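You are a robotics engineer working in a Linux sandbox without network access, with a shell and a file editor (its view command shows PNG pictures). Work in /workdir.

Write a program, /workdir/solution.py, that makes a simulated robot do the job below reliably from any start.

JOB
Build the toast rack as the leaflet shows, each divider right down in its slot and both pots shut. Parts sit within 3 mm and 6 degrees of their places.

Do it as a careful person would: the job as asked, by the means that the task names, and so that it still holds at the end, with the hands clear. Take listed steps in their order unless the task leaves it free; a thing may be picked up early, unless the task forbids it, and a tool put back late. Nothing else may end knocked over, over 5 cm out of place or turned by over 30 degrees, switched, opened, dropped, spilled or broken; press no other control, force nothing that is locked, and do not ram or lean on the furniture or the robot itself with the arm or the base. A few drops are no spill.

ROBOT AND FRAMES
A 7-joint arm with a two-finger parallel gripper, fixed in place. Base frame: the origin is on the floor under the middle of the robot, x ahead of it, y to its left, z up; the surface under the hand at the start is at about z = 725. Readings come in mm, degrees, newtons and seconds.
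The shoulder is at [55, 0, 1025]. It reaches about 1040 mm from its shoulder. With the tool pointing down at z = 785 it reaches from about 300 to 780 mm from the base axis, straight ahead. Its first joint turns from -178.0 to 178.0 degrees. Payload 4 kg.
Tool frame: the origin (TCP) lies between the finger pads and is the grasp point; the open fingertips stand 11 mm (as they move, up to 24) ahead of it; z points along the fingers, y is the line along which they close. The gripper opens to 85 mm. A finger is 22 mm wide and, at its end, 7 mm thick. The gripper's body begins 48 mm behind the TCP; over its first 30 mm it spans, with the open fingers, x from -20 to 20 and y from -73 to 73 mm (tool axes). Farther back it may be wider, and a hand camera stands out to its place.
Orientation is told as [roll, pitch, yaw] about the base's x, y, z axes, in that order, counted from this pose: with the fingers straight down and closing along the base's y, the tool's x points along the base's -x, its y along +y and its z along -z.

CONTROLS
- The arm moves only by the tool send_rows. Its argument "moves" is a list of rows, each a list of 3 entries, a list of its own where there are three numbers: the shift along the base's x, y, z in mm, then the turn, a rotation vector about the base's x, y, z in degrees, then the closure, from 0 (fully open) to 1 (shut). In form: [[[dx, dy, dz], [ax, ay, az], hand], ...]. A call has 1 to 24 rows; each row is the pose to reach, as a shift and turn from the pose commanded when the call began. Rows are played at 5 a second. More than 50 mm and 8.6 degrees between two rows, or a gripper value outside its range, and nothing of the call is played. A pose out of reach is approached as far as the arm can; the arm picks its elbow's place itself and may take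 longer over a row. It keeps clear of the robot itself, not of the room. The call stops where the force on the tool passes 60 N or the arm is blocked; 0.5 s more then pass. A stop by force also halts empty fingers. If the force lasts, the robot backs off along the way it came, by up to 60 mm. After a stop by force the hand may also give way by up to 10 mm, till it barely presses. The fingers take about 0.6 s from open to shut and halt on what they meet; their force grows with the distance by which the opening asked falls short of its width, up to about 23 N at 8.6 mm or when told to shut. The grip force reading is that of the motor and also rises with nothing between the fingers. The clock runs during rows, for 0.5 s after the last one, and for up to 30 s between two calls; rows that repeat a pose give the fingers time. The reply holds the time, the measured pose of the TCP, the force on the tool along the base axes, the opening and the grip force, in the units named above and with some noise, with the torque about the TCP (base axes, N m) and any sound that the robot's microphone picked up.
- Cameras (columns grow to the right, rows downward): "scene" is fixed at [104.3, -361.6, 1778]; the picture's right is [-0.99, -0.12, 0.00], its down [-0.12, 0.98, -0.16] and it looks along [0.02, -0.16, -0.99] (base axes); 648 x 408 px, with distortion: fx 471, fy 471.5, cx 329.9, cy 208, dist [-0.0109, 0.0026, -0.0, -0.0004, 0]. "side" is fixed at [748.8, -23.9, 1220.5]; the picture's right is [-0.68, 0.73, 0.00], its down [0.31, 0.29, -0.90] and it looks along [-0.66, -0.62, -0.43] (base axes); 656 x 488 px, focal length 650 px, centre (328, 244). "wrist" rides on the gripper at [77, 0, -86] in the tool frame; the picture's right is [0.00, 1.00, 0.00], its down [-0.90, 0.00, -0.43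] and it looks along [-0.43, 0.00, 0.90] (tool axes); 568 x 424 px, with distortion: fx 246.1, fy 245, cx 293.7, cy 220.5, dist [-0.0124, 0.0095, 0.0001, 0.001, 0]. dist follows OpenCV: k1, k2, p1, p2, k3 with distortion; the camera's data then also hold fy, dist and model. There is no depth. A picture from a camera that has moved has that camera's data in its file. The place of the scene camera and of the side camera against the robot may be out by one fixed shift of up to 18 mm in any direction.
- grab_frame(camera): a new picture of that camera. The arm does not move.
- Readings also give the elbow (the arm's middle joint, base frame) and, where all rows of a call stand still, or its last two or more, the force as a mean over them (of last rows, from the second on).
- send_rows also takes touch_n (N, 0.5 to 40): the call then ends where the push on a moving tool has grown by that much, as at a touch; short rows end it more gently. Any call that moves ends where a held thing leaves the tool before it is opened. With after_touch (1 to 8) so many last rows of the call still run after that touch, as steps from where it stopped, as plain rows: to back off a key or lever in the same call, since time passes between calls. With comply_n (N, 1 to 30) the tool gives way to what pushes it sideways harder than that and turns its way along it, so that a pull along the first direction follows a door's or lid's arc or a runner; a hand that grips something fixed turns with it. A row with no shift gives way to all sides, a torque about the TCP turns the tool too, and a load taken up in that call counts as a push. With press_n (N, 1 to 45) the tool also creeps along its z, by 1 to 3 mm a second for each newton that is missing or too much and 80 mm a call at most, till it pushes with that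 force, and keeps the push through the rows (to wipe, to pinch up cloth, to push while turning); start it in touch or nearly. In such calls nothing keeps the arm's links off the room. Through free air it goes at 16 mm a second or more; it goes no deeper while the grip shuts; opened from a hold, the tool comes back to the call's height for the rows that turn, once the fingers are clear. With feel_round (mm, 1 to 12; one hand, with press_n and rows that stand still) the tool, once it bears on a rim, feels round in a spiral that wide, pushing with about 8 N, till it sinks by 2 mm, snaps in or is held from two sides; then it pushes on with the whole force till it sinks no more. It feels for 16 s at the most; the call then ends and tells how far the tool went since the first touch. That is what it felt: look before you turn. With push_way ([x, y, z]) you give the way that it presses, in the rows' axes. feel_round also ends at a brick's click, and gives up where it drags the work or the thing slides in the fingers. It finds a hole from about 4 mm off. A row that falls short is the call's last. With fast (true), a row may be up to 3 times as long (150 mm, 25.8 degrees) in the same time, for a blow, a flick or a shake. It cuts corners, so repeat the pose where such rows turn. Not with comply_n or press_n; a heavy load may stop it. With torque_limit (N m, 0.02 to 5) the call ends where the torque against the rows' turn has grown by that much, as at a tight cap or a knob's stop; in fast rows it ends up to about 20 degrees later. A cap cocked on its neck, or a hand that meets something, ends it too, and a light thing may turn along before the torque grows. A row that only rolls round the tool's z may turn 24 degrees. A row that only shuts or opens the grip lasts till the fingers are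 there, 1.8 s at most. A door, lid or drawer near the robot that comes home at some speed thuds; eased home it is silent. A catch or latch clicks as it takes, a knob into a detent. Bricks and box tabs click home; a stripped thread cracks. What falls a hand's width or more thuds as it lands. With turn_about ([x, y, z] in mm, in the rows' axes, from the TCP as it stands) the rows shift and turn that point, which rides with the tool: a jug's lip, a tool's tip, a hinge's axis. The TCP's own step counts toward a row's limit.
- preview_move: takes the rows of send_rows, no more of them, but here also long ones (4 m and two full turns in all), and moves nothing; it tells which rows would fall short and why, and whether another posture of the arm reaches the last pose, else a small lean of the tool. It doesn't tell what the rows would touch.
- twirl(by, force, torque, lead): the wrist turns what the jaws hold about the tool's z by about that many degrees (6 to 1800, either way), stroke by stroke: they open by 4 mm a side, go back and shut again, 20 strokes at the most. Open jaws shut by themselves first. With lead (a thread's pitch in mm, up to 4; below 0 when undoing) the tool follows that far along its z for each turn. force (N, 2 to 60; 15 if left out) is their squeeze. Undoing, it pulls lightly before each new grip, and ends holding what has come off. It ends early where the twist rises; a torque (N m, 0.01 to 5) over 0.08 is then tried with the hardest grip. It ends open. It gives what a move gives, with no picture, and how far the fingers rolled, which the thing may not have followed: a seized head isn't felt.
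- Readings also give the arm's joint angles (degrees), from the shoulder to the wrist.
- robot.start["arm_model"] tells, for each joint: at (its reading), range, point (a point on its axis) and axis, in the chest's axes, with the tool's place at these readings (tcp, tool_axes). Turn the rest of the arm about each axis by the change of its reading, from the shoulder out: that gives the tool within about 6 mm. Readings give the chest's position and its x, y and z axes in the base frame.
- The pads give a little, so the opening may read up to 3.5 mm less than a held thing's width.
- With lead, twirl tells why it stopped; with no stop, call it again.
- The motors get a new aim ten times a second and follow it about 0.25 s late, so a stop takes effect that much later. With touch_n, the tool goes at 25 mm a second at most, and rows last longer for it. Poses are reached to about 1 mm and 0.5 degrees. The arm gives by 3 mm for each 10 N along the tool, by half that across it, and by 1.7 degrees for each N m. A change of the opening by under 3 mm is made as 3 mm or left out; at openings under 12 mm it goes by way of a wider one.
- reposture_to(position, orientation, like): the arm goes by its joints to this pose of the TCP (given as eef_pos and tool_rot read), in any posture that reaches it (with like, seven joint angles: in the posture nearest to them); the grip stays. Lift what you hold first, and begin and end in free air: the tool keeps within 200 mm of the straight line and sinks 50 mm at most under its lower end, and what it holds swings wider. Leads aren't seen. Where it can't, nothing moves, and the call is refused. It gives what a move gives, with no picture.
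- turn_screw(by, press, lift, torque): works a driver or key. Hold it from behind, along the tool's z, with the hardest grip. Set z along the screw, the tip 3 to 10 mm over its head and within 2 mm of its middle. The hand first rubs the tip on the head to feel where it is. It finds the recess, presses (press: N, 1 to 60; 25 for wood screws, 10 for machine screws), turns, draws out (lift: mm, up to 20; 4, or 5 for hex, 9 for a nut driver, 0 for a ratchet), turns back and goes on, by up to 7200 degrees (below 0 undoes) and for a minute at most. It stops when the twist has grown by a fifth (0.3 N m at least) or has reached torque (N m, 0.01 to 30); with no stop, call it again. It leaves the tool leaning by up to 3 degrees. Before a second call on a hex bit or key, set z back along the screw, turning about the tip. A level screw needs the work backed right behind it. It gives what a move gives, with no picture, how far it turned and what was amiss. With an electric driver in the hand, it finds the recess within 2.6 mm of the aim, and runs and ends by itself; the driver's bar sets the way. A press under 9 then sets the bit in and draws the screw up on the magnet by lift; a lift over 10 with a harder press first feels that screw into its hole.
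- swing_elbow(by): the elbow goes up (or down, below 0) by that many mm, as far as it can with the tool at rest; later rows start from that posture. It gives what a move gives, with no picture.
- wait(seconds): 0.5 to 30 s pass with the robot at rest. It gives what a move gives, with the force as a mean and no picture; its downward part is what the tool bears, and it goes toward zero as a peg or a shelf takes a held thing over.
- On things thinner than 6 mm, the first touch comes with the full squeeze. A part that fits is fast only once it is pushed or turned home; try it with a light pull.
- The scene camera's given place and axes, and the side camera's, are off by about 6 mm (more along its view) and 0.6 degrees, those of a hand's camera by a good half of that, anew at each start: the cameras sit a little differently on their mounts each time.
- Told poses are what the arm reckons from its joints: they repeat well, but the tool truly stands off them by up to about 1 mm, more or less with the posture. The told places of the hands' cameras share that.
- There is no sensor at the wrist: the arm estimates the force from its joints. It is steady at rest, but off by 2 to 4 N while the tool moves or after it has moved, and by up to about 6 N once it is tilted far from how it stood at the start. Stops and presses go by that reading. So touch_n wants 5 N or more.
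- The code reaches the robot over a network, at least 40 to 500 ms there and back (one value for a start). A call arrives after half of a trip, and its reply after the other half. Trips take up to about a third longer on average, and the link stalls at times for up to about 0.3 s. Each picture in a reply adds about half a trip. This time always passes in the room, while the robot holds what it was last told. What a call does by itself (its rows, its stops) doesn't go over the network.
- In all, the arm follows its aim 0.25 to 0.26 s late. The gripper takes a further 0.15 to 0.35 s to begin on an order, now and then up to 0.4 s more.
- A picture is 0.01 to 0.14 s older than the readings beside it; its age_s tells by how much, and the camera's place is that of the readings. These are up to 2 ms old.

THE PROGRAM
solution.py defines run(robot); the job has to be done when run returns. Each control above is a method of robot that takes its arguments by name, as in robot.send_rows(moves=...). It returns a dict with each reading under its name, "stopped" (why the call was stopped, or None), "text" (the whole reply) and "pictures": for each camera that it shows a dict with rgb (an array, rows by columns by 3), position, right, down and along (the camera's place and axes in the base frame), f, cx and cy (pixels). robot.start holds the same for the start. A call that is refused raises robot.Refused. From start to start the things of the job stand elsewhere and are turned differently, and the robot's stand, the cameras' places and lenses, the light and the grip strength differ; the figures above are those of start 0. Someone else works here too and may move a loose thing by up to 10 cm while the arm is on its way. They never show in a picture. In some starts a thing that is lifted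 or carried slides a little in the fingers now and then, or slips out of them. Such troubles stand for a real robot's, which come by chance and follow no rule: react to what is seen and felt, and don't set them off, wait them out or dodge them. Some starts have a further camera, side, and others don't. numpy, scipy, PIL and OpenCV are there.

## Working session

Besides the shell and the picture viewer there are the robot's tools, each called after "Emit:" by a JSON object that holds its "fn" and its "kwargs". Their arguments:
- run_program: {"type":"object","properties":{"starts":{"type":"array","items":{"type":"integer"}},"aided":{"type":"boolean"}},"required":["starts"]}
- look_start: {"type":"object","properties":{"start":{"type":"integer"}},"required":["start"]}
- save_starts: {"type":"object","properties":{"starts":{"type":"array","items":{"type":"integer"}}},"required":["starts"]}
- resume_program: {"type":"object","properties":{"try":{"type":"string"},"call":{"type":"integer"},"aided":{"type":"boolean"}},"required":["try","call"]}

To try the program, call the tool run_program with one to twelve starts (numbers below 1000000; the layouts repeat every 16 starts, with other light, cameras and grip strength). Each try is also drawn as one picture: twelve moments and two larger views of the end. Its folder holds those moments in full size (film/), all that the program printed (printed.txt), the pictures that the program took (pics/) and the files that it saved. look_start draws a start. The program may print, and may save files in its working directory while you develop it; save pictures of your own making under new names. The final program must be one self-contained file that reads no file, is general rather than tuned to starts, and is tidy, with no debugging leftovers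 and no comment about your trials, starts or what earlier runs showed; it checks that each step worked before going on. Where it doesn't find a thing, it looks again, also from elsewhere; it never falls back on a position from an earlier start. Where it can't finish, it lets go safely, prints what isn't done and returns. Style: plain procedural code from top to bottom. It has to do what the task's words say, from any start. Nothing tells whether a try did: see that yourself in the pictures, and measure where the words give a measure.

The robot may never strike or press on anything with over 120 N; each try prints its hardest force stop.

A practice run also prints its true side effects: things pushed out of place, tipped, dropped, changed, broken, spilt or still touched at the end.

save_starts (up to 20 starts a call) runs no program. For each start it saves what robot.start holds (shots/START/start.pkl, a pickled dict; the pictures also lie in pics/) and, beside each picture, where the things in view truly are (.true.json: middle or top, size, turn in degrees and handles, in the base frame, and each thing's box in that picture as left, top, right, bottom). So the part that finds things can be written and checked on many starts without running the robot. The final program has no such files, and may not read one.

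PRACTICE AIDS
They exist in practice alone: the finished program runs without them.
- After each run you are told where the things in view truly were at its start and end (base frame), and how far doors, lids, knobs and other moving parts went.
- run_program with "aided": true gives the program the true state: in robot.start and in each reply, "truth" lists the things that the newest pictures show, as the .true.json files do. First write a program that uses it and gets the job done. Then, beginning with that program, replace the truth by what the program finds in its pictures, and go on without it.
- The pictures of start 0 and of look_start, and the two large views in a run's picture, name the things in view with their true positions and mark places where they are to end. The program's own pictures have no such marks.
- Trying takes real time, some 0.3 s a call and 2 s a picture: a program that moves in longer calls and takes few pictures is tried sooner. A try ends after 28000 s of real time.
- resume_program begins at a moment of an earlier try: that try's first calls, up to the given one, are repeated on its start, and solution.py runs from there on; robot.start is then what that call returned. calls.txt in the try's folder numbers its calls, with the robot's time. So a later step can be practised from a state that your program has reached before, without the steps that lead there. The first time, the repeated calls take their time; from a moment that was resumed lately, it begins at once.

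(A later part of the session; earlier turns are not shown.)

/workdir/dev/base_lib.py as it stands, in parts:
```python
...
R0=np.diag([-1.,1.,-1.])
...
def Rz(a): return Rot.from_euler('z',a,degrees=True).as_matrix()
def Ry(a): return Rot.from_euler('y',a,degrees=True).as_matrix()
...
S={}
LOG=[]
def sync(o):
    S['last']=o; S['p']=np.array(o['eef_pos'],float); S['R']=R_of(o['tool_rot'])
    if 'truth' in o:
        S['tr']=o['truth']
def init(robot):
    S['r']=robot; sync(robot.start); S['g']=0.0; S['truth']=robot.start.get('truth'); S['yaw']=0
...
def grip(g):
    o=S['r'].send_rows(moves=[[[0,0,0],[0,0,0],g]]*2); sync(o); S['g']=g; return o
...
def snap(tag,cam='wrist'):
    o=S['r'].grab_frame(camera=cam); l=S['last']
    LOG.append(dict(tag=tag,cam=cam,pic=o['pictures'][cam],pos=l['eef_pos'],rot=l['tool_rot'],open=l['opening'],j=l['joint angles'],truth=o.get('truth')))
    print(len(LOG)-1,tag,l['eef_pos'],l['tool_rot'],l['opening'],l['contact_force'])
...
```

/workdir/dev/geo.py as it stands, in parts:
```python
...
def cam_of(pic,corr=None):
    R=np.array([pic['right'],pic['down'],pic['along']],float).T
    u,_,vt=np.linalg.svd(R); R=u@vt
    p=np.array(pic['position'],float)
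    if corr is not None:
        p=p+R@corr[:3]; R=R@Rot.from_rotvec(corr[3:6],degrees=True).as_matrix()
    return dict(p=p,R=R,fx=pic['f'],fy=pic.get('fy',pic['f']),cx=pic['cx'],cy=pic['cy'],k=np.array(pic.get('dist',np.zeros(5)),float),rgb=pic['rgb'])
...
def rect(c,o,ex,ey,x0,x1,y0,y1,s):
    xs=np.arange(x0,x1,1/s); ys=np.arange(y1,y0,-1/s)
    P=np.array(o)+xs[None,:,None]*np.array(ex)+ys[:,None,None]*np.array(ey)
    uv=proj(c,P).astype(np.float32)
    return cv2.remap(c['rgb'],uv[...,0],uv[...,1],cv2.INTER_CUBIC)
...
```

View /workdir/pics/a.png

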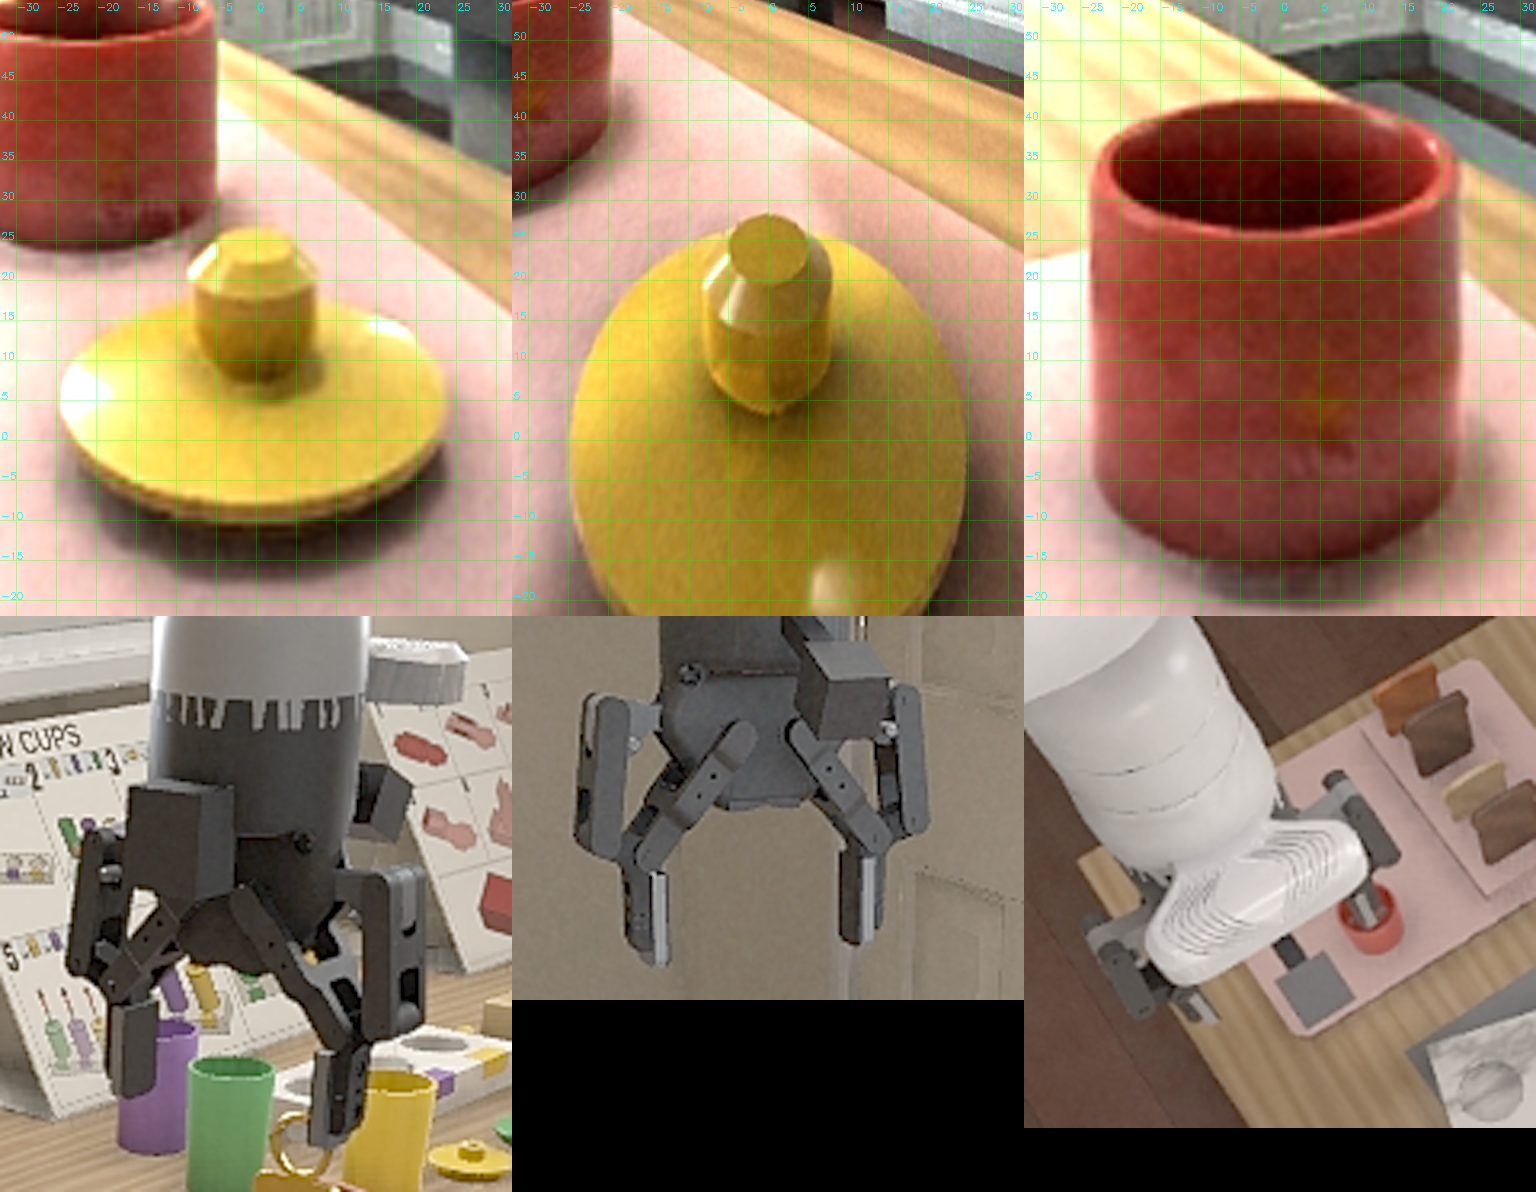

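```bash
cd /workdir/dev && python3 - <<'E'
from geo import *
out=[]
for i in range(16):
    s=pickle.load(open(f'../shots/{i}/start.pkl','rb')); c=cam_of(s['pictures']['side'])
    o=np.array(s['eef_pos']); d=o+[0,0,80]-c['p']; d/=np.linalg.norm(d); ex=np.cross(d,[0,0,1]); ex/=np.linalg.norm(ex); ey=np.cross(ex,d)
    im=rect(c,o,ex,ey,-110,110,-20,190,1.7); 
    if (im.sum(2)==0).mean()>0.4: continue
    im=(255*(im[:,:,::-1]/255.)**0.55).astype(np.uint8); cv2.putText(im,f"{i} {np.round(d,1)}",(5,15),0,0.5,(0,255,0),1); out.append(im)
while len(out)%4: out.append(out[0]*0)
cv2.imwrite('../pics/a.png',np.vstack([np.hstack(out[k:k+4]) for k in range(0,len(out),4)]))
E
```

```text
(no output)
```

View /workdir/pics/a.png

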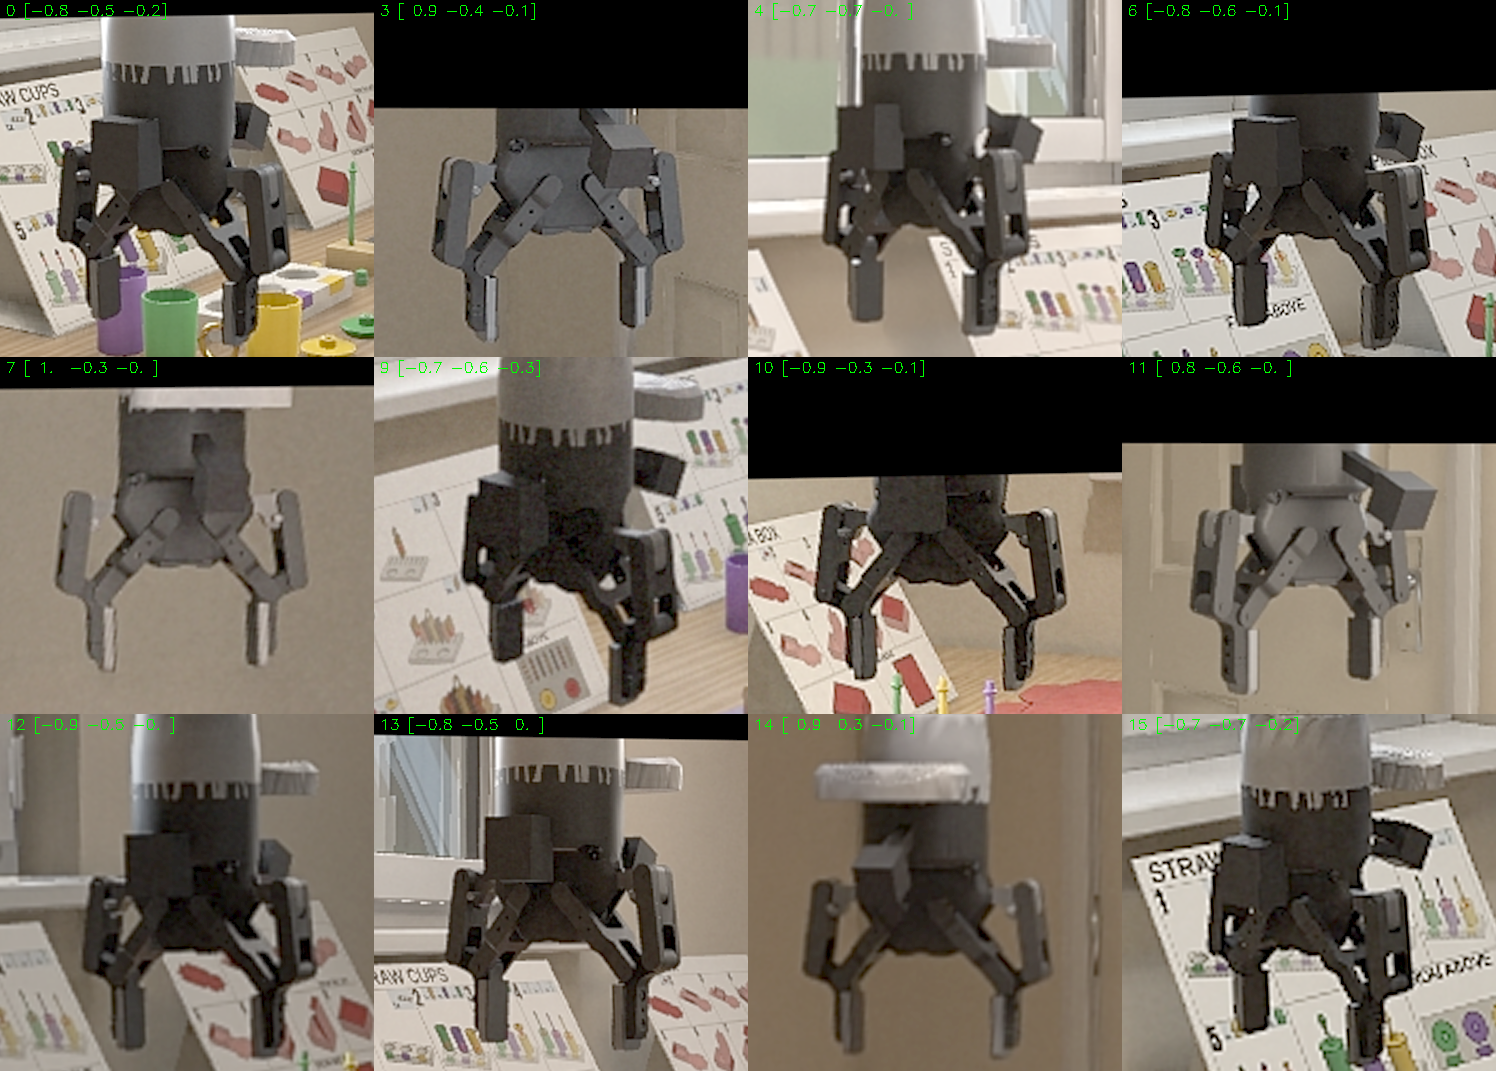

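```bash
cd /workdir && cat > dev/aided.py <<'E'
SH=np.array([55,0,1025.])
def az(p): return np.degrees(np.arctan2(p[1],p[0]-55))
def wind(yaw,p): return (yaw-az(p))%360+az(p)
def reach(p,R): return np.linalg.norm(np.array(p)-309.5*R[:,2]-SH)
def ori(yaw,lean=0): return Rz(yaw)@Ry(-lean)@R0
def path(pts,g=None,step=40,**kw):
    # pts: (p,yaw,lean)
    g=S['g'] if g is None else g
    cur=(S['p'],S['yaw'],S['lean']); poses=[]
    for p,yaw,lean in pts:
        p=np.array(p,float); yaw=wind(yaw,p)
        n=int(max(1,np.ceil(np.linalg.norm(p-cur[0])/step),np.ceil(np.hypot(yaw-cur[1],lean-cur[2])/7.5)))
        for k in range(1,n+1):
            f=k/n; q=cur[0]+(p-cur[0])*f; R=ori(cur[1]+(yaw-cur[1])*f,cur[2]+(lean-cur[2])*f)
            while reach(q,R)>726: q=q-np.r_[q[:2]-SH[:2],0]*0.002
            poses.append((q,R))
        cur=(p,yaw,lean)
    poses.append(poses[-1])
    while poses:
        rows=[[(q-S['p']).tolist(),Rot.from_matrix(R@S['R'].T).as_rotvec(degrees=True).tolist(),g] for q,R in poses[:22]]
        tgt=poses[:22][-1]; poses=poses[22:]
        o=S['r'].send_rows(moves=rows,**kw); sync(o); S['g']=g
        extra=[l for l in o['text'].split('\n') if l.split(':')[0] not in ('t','eef_pos','tool_rot','contact_force','mean force','ft_torque','opening','finger_force','joint angles','elbow','chest position','chest axes',"joints allow a turn about the tool's z of")]
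        if extra: print('   TEXT',o['t'],extra,o['eef_pos'],o['opening'],o['contact_force'])
        if o['stopped']: break
        if np.linalg.norm(S['p']-tgt[0])>4: print('   SHORT',S['p'],tgt[0],o['joint angles'])
    if not o['stopped']: S['yaw'],S['lean']=cur[1],cur[2]
    else:
        M=S['R']@R0; y,l,_=Rot.from_matrix(M).as_euler('ZYX',degrees=True); S['yaw']=wind(y,S['p']); S['lean']=-l
    return o
W={}
def look(tag,cams=('scene','wrist')):
    for cam in cams:
        snap(tag,cam)
        for t in LOG[-1]['truth']:
            same=[k for k in W if k[0]==t['name']]
            if len(same)<(2 if 'divider' in t['name'] else 1) and all(np.linalg.norm(np.array(W[k]['centre'])-t['centre'])>5 for k in same) and tag=='first': W[(t['name'],len(same))]=t; continue
            if not same: continue
            ts=[u for u in LOG[-1]['truth'] if u['name']==t['name']]
            k=same[ts.index(t)] if len(ts)==len(same) else min(same,key=lambda k:np.linalg.norm(np.array(W[k]['centre'])-t['centre']))
            if k!=S.get('held') and (np.linalg.norm(np.array(W[k]['centre'])-t['centre'])>2.5): print('   MOVED',S['last']['t'],k,W[k]['centre'],W[k]['yaw'],'->',t['centre'],t['yaw'],t['tilt'])
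            W[k]=t
def inhand(k): return np.round(S['R'].T@(np.array(W[k]['centre'])-S['p']),1),W[k]['tilt']
def job(k,up,slot,side,open0,open1):
    S['held']=None
    for _ in range(2):
        t=W[k]; c=np.array(t['centre'])+[0,0,up]
        yaws=[t['yaw'],t['yaw']+180] if slot[2]==0 else [az(c)+90,az(c)+270,az(c)+20]
        best=None
        for lean in (0,6,12,18,24):
            for y in yaws:
                if best is None and reach(c+[0,0,50],ori(y,lean))<724: best=(y,lean)
        y,lean=best
        path([([*S['p'][:2],930],S['yaw'],S['lean']),([*c[:2],930],y,lean)],g=open0); look('over',('wrist',))
        if np.linalg.norm(np.array(W[k]['centre'])+[0,0,up]-c)<2: break
    if W[k]['tilt']>30: print('   FALLEN',k); return
    path([(c+[0,0,40],y,lean),(c,y,lean)],step=25); grip(1.0); S['held']=k
    print(k,'grip',S['last']['opening'],lean,S['last']['contact_force'])
    o=path([(c+[0,0,25],y,lean),([*c[:2],930],y,lean)],step=25); look('lifted',('wrist',)); print('   lifted',inhand(k),S['last']['opening'])
    for _ in range(2):
        if S['last']['opening']<5: print('   LOST'); look('lost'); return
        b=W[('toast rack base',0)]; Rb=Rz(b['yaw']); tgt=np.array(b['centre'])+Rb@np.array([slot[0],slot[1],0]); tgt[2]=slot[3]
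        y=b['yaw']+side
        path([([*tgt[:2],950],y,lean)]); look('above',('wrist',)); print('   above',inhand(k),S['last']['opening'])
        if W[('toast rack base',0)]==b or W[('toast rack base',0)]['centre']==b['centre']: break
    if S['last']['opening']<5: print('   LOST'); look('lost'); return
    off=np.array(W[k]['centre'])-S['p']
    if np.linalg.norm(off-[0,0,-up])<2: off=np.array([0,0,-up])
    p=tgt-off
    path([(p+[0,0,18],y,lean)],step=25); look('pre',('wrist',)); print('   pre',inhand(k),S['last']['opening'],S['last']['contact_force'])
    if S['last']['opening']<5: print('   LOST'); look('lost'); return
    o=path([(p+[0,0,-4],y,lean)],step=3,touch_n=7); print('   down',o['stopped'],np.round(S['p']-p,1),o['contact_force'])
    look('down',('wrist',)); print('   ',np.round(np.array(W[k]['centre'])-tgt,1),W[k]['tilt'])
    grip(open1); path([(S['p']+[0,0,100],y,lean)]); look('after',('wrist',)); print('   placed',np.round(np.array(W[k]['centre'])-tgt,1),W[k]['tilt'],W[k]['yaw'])
def run(robot):
  try:
    init(robot); S['lean']=0; S['yaw']=wind(0,S['p'])
    for t in robot.start['truth']: W[(t['name'],len([k for k in W if k[0]==t['name']]))]=t
    job(('brass ring handle',0),76.5-63+4,(0,36.5,0,733.5+63.2),0,0.1,0.15)
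    for n,H,x in (('tall walnut divider',86.5,25),('medium cherry divider',71.5,50),('low maple divider',56.5,75)):
        for i in (1,0):
            job((n,i),H/2-15+5,((x if i else -x),36.5,0,733.5+H/2),180 if i else 0,0.1,0.15)
    job(('yellow butter pot',0),10,(-45,-42.2,1,737+18),90,0.15,0.3)
    job(('red jam pot',0),10,(45,-42.2,1,737+18),90,0.15,0.3)
    job(('yellow pot lid',0),22,(-45,-42.2,1,737+36-5+12.5),90,0.55,0.6)
    job(('red pot lid',0),22,(45,-42.2,1,737+36-5+12.5),90,0.55,0.6)
  finally:
    pickle.dump(LOG,open('log.pkl','wb'))
E
sed -i "s/^    print(len(LOG)-1,tag.*$//" dev/base_lib.py; cat dev/base_lib.py dev/aided.py > solution.py
```

```text
(no output)
```

Emit:
{"fn": "run_program", "kwargs": {"starts": [13], "aided": true}}

```text
start 13: the program ran to its end; ended at 286 s after 177 calls; force stops 0; side effects: none; picture: runs/006_start13/film.png
truly, at the start (base frame, mm): toast rack base middle [37.0, -608.0, 735.0], turned 91.0 degrees; brass ring handle middle [-220.0, -611.0, 800.0], turned -172.0 degrees; tall walnut divider middle [325.0, -593.0, 780.0], turned 174.0 degrees; tall walnut divider middle [230.0, -583.0, 780.0], turned 174.0 degrees; medium cherry divider middle [373.0, -598.0, 772.0], turned 174.0 degrees; medium cherry divider middle [-267.0, -617.0, 772.0], turned -172.0 degrees; low maple divider middle [278.0, -588.0, 765.0], turned 174.0 degrees; low maple divider middle [-172.0, -604.0, 765.0], turned -172.0 degrees; yellow butter pot middle [-241.0, -475.0, 751.0], turned -61.0 degrees; yellow pot lid middle [353.0, -425.0, 745.0], turned 67.0 degrees; red jam pot middle [272.0, -413.0, 751.0], turned 150.0 degrees; red pot lid middle [-169.0, -369.0, 742.0], turned -148.0 degrees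; pink prep board middle [309.0, -521.0, 736.0], turned 174.0 degrees; purple prep board middle [-229.0, -541.0, 736.0], turned -172.0 degrees; toast rack leaflet middle [-55.0, -827.0, 858.0], turned -180.0 degrees
truly, at the end (base frame, mm): toast rack base middle [37.0, -608.0, 735.0], turned 91.0 degrees; brass ring handle middle [1.0, -608.0, 797.0], turned 91.0 degrees; tall walnut divider middle [1.0, -633.0, 777.0], turned 91.0 degrees; tall walnut divider middle [1.0, -583.0, 777.0], turned -89.0 degrees; medium cherry divider middle [2.0, -658.0, 769.0], turned 91.0 degrees; medium cherry divider middle [0.0, -558.0, 769.0], turned -89.0 degrees; low maple divider middle [2.0, -683.0, 762.0], turned 91.0 degrees; low maple divider middle [0.0, -533.0, 762.0], turned -89.0 degrees; yellow butter pot middle [80.0, -653.0, 754.0], turned 150.0 degrees; yellow pot lid middle [80.0, -653.0, 778.0], turned -147.0 degrees; red jam pot middle [78.0, -562.0, 754.0], turned -56.0 degrees; red pot lid middle [79.0, -562.0, 778.0], turned 69.0 degrees; pink prep board middle [309.0, -520.0, 736.0], turned 174.0 degrees; toast rack leaflet middle [-55.0, -827.0, 858.0], turned -180.0 degrees; purple prep board middle [-229.0, -541.0, 736.0], turned -172.0 degrees
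  9.2] 3
   placed [0.8 0.6 0.2] 0 -89.0
('low maple divider', 0) grip 57.2 0 [-1.0, 1.7, -1.0]
   lifted (array([-1. ,  0.3, 19.5]), 1) 57.2
   above (array([-0.6, -0.5, 18.9]), 1) 57.2
   pre (array([-1.1, -0.7, 19.5]), 1) 57.2 [1.0, 1.6, -0.4]
   SHORT [   1.6 -684.   780.8] [   1.81448961 -683.62558997  776.        ] [-102.1, 69.3, -24.7, 40.5, 23.9, 73.5, -3.6]
   down None [-0.2 -0.4  0.8] [0.1, 3.0, 6.1]
    [0.2 0.6 0.2] 1
   SHORT [   2.1 -683.7  875.8] [   1.6 -683.9  880.8] [-100.5, 64.6, -24.1, 32.3, 21.9, 85.8, -1.2]
   placed [0.2 0.6 0.2] 0 91.0
('yellow butter pot', 0) grip 45.5 0 [1.2, 0.1, -0.2]
   lifted (array([ 1.1, -0.2, 10.4]), 0) 45.5
   above (array([ 0.9, -0.5, 10. ]), 0) 45.5
   pre (array([ 1.3, -0.5, 10.2]), 0) 45.5 [0.3, 1.7, -1.7]
   TEXT 203.8 ["stopped in row 9: the force on the tool changed by as much as was asked; the commanded pose now lies on the row's line, as far along as the tool got"] [79.9, -652.6, 766.8] 45.5 [0.4, 1.4, -0.5]
   down stopped in row 9: the force on the tool changed by as much as was asked; the commanded pose now lies on the row's line, as far along as the tool got [-0.1 -0.3  1.8] [0.4, 1.4, -0.5]
    [1.  0.3 2. ] 0
   placed [ 1.   0.3 -1. ] 0 150.0
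('red jam pot', 0) grip 45.2 0 [0.8, 1.2, -1.0]
   lifted (array([-0.7, -0.3,  9.8]), 0) 45.2
   above (array([-0.4, -0.3, 10.1]), 0) 45.2
   pre (array([-0.4, -0.4, 10.1]), 0) 45.2 [-1.1, 1.9, -1.4]
   TEXT 229.7 ["stopped in row 9: the force on the tool changed by as much as was asked; the commanded pose now lies on the row's line, as far along as the tool got"] [78.6, -562.3, 766.9] 45.2 [0.0, 1.7, 0.7]
   down stopped in row 9: the force on the tool changed by as much as was asked; the commanded pose now lies on the row's line, as far along as the tool got [ 0.2 -0.   1.9] [0.0, 1.7, 0.7]
    [-0.4  0.3  2. ] 0
   placed [-0.4  0.3 -1. ] 0 -56.0
('yellow pot lid', 0) grip 15.6 0 [-0.2, -0.5, 0.7]
   lifted (array([-0.2,  0. , 21.9]), 0) 15.6
   above (array([-1.2,  0.4, 21.4]), 0) 15.6
   pre (array([-0.2,  0.2, 21.7]), 0) 15.6 [0.7, 1.1, -0.9]
   down None [ 0.  -0.6 -1.9] [0.0, 2.5, 3.0]
    [-1.  -0.7 -1.5] 0
   placed [ 0.  -0.7 -2.5] 0 -147.0
('red pot lid', 0) grip 16.1 0 [-0.5, 1.8, 6.3]
   lifted (array([-0.5,  0.4, 21.5]), 2) 16.1
   above (array([-0.1, -0.2, 21.6]), 1) 16.1
   pre (array([ 0.6, -0.1, 22.5]), 2) 16.1 [-0.1, -0.2, -1.7]
   down None [ 0.4 -0.5 -1.6] [-0.5, 1.3, 2.0]
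    [ 0.6 -0.7 -1.5] 1
   placed [ 0.6  0.3 -2.5] 0 69.0
```

```bash
cd /workdir && head -62 runs/006_start13/printed.txt | cut -c1-230
```

```text
('brass ring handle', 0) grip 57.2 0 [-0.8, 0.8, -0.4]
   lifted (array([ 1.5, -0. , 17.9]), 0) 57.2
   above (array([ 0.8, -0.9, 13.7]), 1) 57.2
   pre (array([ 0.8, -0.7, 32.3]), 0) 56.4 [0.5, 1.6, -0.7]
   TEXT 20.2 ["stopped in row 3: the force on the tool changed by as much as was asked; the commanded pose now lies on the row's line, as far along as the tool got"] [0.4, -608.5, 829.3] 56.4 [0.8, 0.4, -0.4]
   down stopped in row 3: the force on the tool changed by as much as was asked; the commanded pose now lies on the row's line, as far along as the tool got [ 0.8 -0.7 18.9] [0.8, 0.4, -0.4]
    [ 0.5 -0.4  0.3] 1
   placed [0.5 0.6 0.3] 0 91.0
('tall walnut divider', 1) grip 57.2 0 [-1.5, 1.6, -0.4]
   lifted (array([-0.1,  0.1, 34.1]), 1) 57.2
   above (array([ 0.3,  0.9, 33.7]), 1) 57.2
   pre (array([-0. ,  0.5, 34.1]), 1) 57.2 [-0.7, 1.0, -0.3]
   SHORT [ 1.000e-01 -5.837e+02  8.103e+02] [ 6.92489659e-02 -5.83640820e+02  8.06000000e+02] [-85.8, 51.2, 19.7, 73.6, -17.8, 58.1, -161.0]
   down None [ 0.  -0.1  0.3] [-0.6, 4.5, 5.6]
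    [-0.1 -0.4  0.2] 0
   placed [0.9 0.6 0.2] 0 -89.0
('tall walnut divider', 0) grip 57.2 0 [-0.1, 0.8, 0.2]
   lifted (array([ 1.4, -0.3, 33.6]), 0) 57.2
   above (array([ 0.5,  0.2, 33.5]), 0) 57.2
   pre (array([ 0.8, -0.6, 34.2]), 0) 57.2 [-0.1, 0.9, -1.0]
   TEXT 71.2 ["stopped in row 6: the force on the tool changed by as much as was asked; the commanded pose now lies on the row's line, as far along as the tool got"] [1.0, -633.5, 818.0] 57.2 [0.3, 1.4, -1.6]
   down stopped in row 6: the force on the tool changed by as much as was asked; the commanded pose now lies on the row's line, as far along as the tool got [0.1 0.1 8. ] [0.3, 1.4, -1.6]
    [ 0.1 -0.4  8.2] 1
   placed [0.1 0.6 0.2] 0 91.0
('medium cherry divider', 1) grip 57.2 0 [0.2, 0.4, 2.1]
   lifted (array([-0. ,  0.7, 26.4]), 0) 57.2
   above (array([-0.6, -0.1, 22.7]), 1) 57.2
   pre (array([ 0.1,  0.5, 23.1]), 1) 57.2 [-0.3, 0.0, -1.0]
   TEXT 97.6 ["stopped in row 9: the force on the tool changed by as much as was asked; the commanded pose now lies on the row's line, as far along as the tool got"] [-0.5, -558.1, 791.9] 57.2 [-0.5, 1.7, -0.3]
   down stopped in row 9: the force on the tool changed by as much as was asked; the commanded pose now lies on the row's line, as far along as the tool got [-0.2 -0.1 -0.1] [-0.5, 1.7, -0.3]
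    [ 0.4  0.6 -0.2] 0
   placed [ 0.4  0.6 -0.2] 0 -89.0
('medium cherry divider', 0) grip 57.2 0 [0.3, 0.7, 0.4]
   lifted (array([ 0.5, -0.2, 25.7]), 1) 57.2
   above (array([ 0.5, -0.2, 25.8]), 1) 57.2
   pre (array([ 0.8,  0.2, 25.8]), 0) 57.2 [0.8, 0.8, -0.6]
   down None [ 0.  -0.5 -0.6] [0.6, 3.2, 5.1]
    [ 0.6 -0.4 -0.2] 1
   placed [ 0.6  0.6 -0.2] 0 91.0
('low maple divider', 1) grip 57.2 0 [0.1, 0.9, -0.1]
   lifted (array([ 0.8, -0.6, 17.4]), 2) 57.2
   above (array([ 0.6, -0.1, 15.8]), 2) 57.2
   pre (array([ 0.3, -0.3, 15.8]), 2) 57.2 [1.2, 1.7, 0.1]
   TEXT 150.2 ["stopped in row 6: the force on the tool changed by as much as was asked; the commanded pose now lies on the row's line, as far along as the tool got"] [-0.9, -534.4, 786.6] 57.2 [0.0, 0.6, -1.3]
   down stopped in row 6: the force on the tool changed by as much as was asked; the commanded pose now lies on the row's line, as far along as the tool got [-0.2 -0.2  9.1] [0.0, 0.6, -1.3]
    [-0.2 -0.4  9.2] 3
   placed [0.8 0.6 0.2] 0 -89.0
('low maple divider', 0) grip 57.2 0 [-1.0, 1.7, -1.0]
   lifted (array([-1. ,  0.3, 19.5]), 1) 57.2
   above (array([-0.6, -0.5, 18.9]), 1) 57.2
   pre (array([-1.1, -0.7, 19.5]), 1) 57.2 [1.0, 1.6, -0.4]
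   SHORT [   1.6 -684.   780.8] [   1.81448961 -683.62558997  776.        ] [-102.1, 69.3, -24.7, 40.5, 23.9, 73.5, -3.6]
   down None [-0.2 -0.4  0.8] [0.1, 3.0, 6.1]
    [0.2 0.6 0.2] 1
   SHORT [   2.1 -683.7  875.8] [   1.6 -683.9  880.8] [-100.5, 64.6, -24.1, 32.3, 21.9, 85.8, -1.2]
   placed [0.2 0.6 0.2] 0 91.0
('yellow butter pot', 0) grip 45.5 0 [1.2, 0.1, -0.2]
   lifted (array([ 1.1, -0.2, 10.4]), 0) 45.5
   above (array([ 0.9, -0.5, 10. ]), 0) 45.5
   pre (array([ 1.3, -0.5, 10.2]), 0) 45.5 [0.3, 1.7, -1.7]
   TEXT 203.8 ["stopped in row 9: the force on the tool changed by as much as was asked; the commanded pose now lies on the row's line, as far along as the tool got"] [79.9, -652.6, 766.8] 45.5 [0.4, 1.4, -0.5]
   down stopped in row 9: the force on the tool changed by as much as was asked; the commanded pose now lies on the row's line, as far along as the tool got [-0.1 -0.3  1.8] [0.4, 1.4, -0.5]
```

View /workdir/runs/006_start13/film.png

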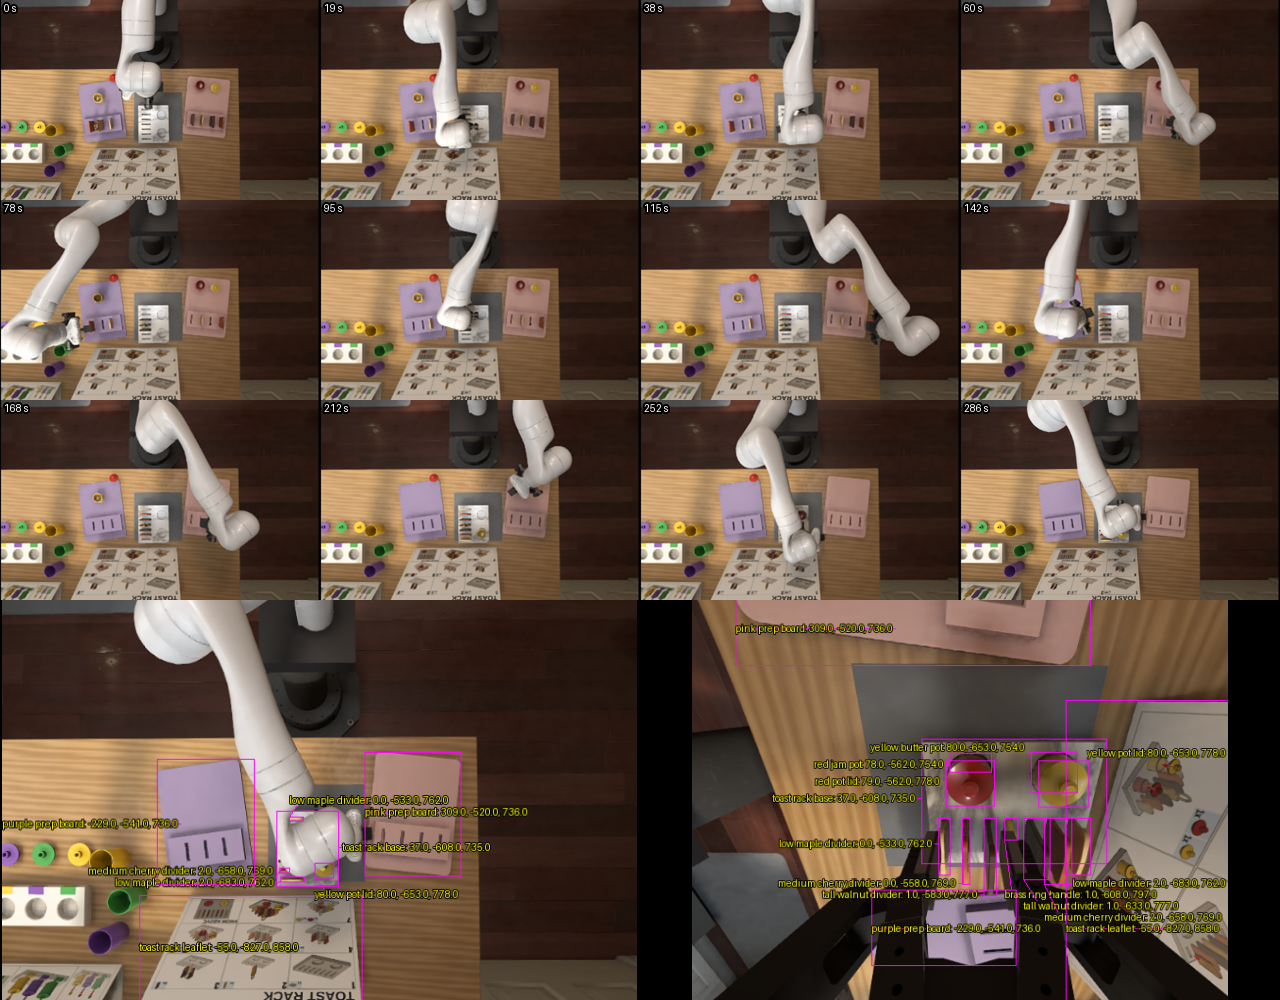

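```bash
cd /workdir && cat >> dev/base_lib.py <<'E'
import builtins
def print(*a):
    with open('dbg.txt','a') as f: builtins.print(*a,file=f)
E
cat dev/base_lib.py dev/aided.py > solution.py
```

```text
(no output)
```

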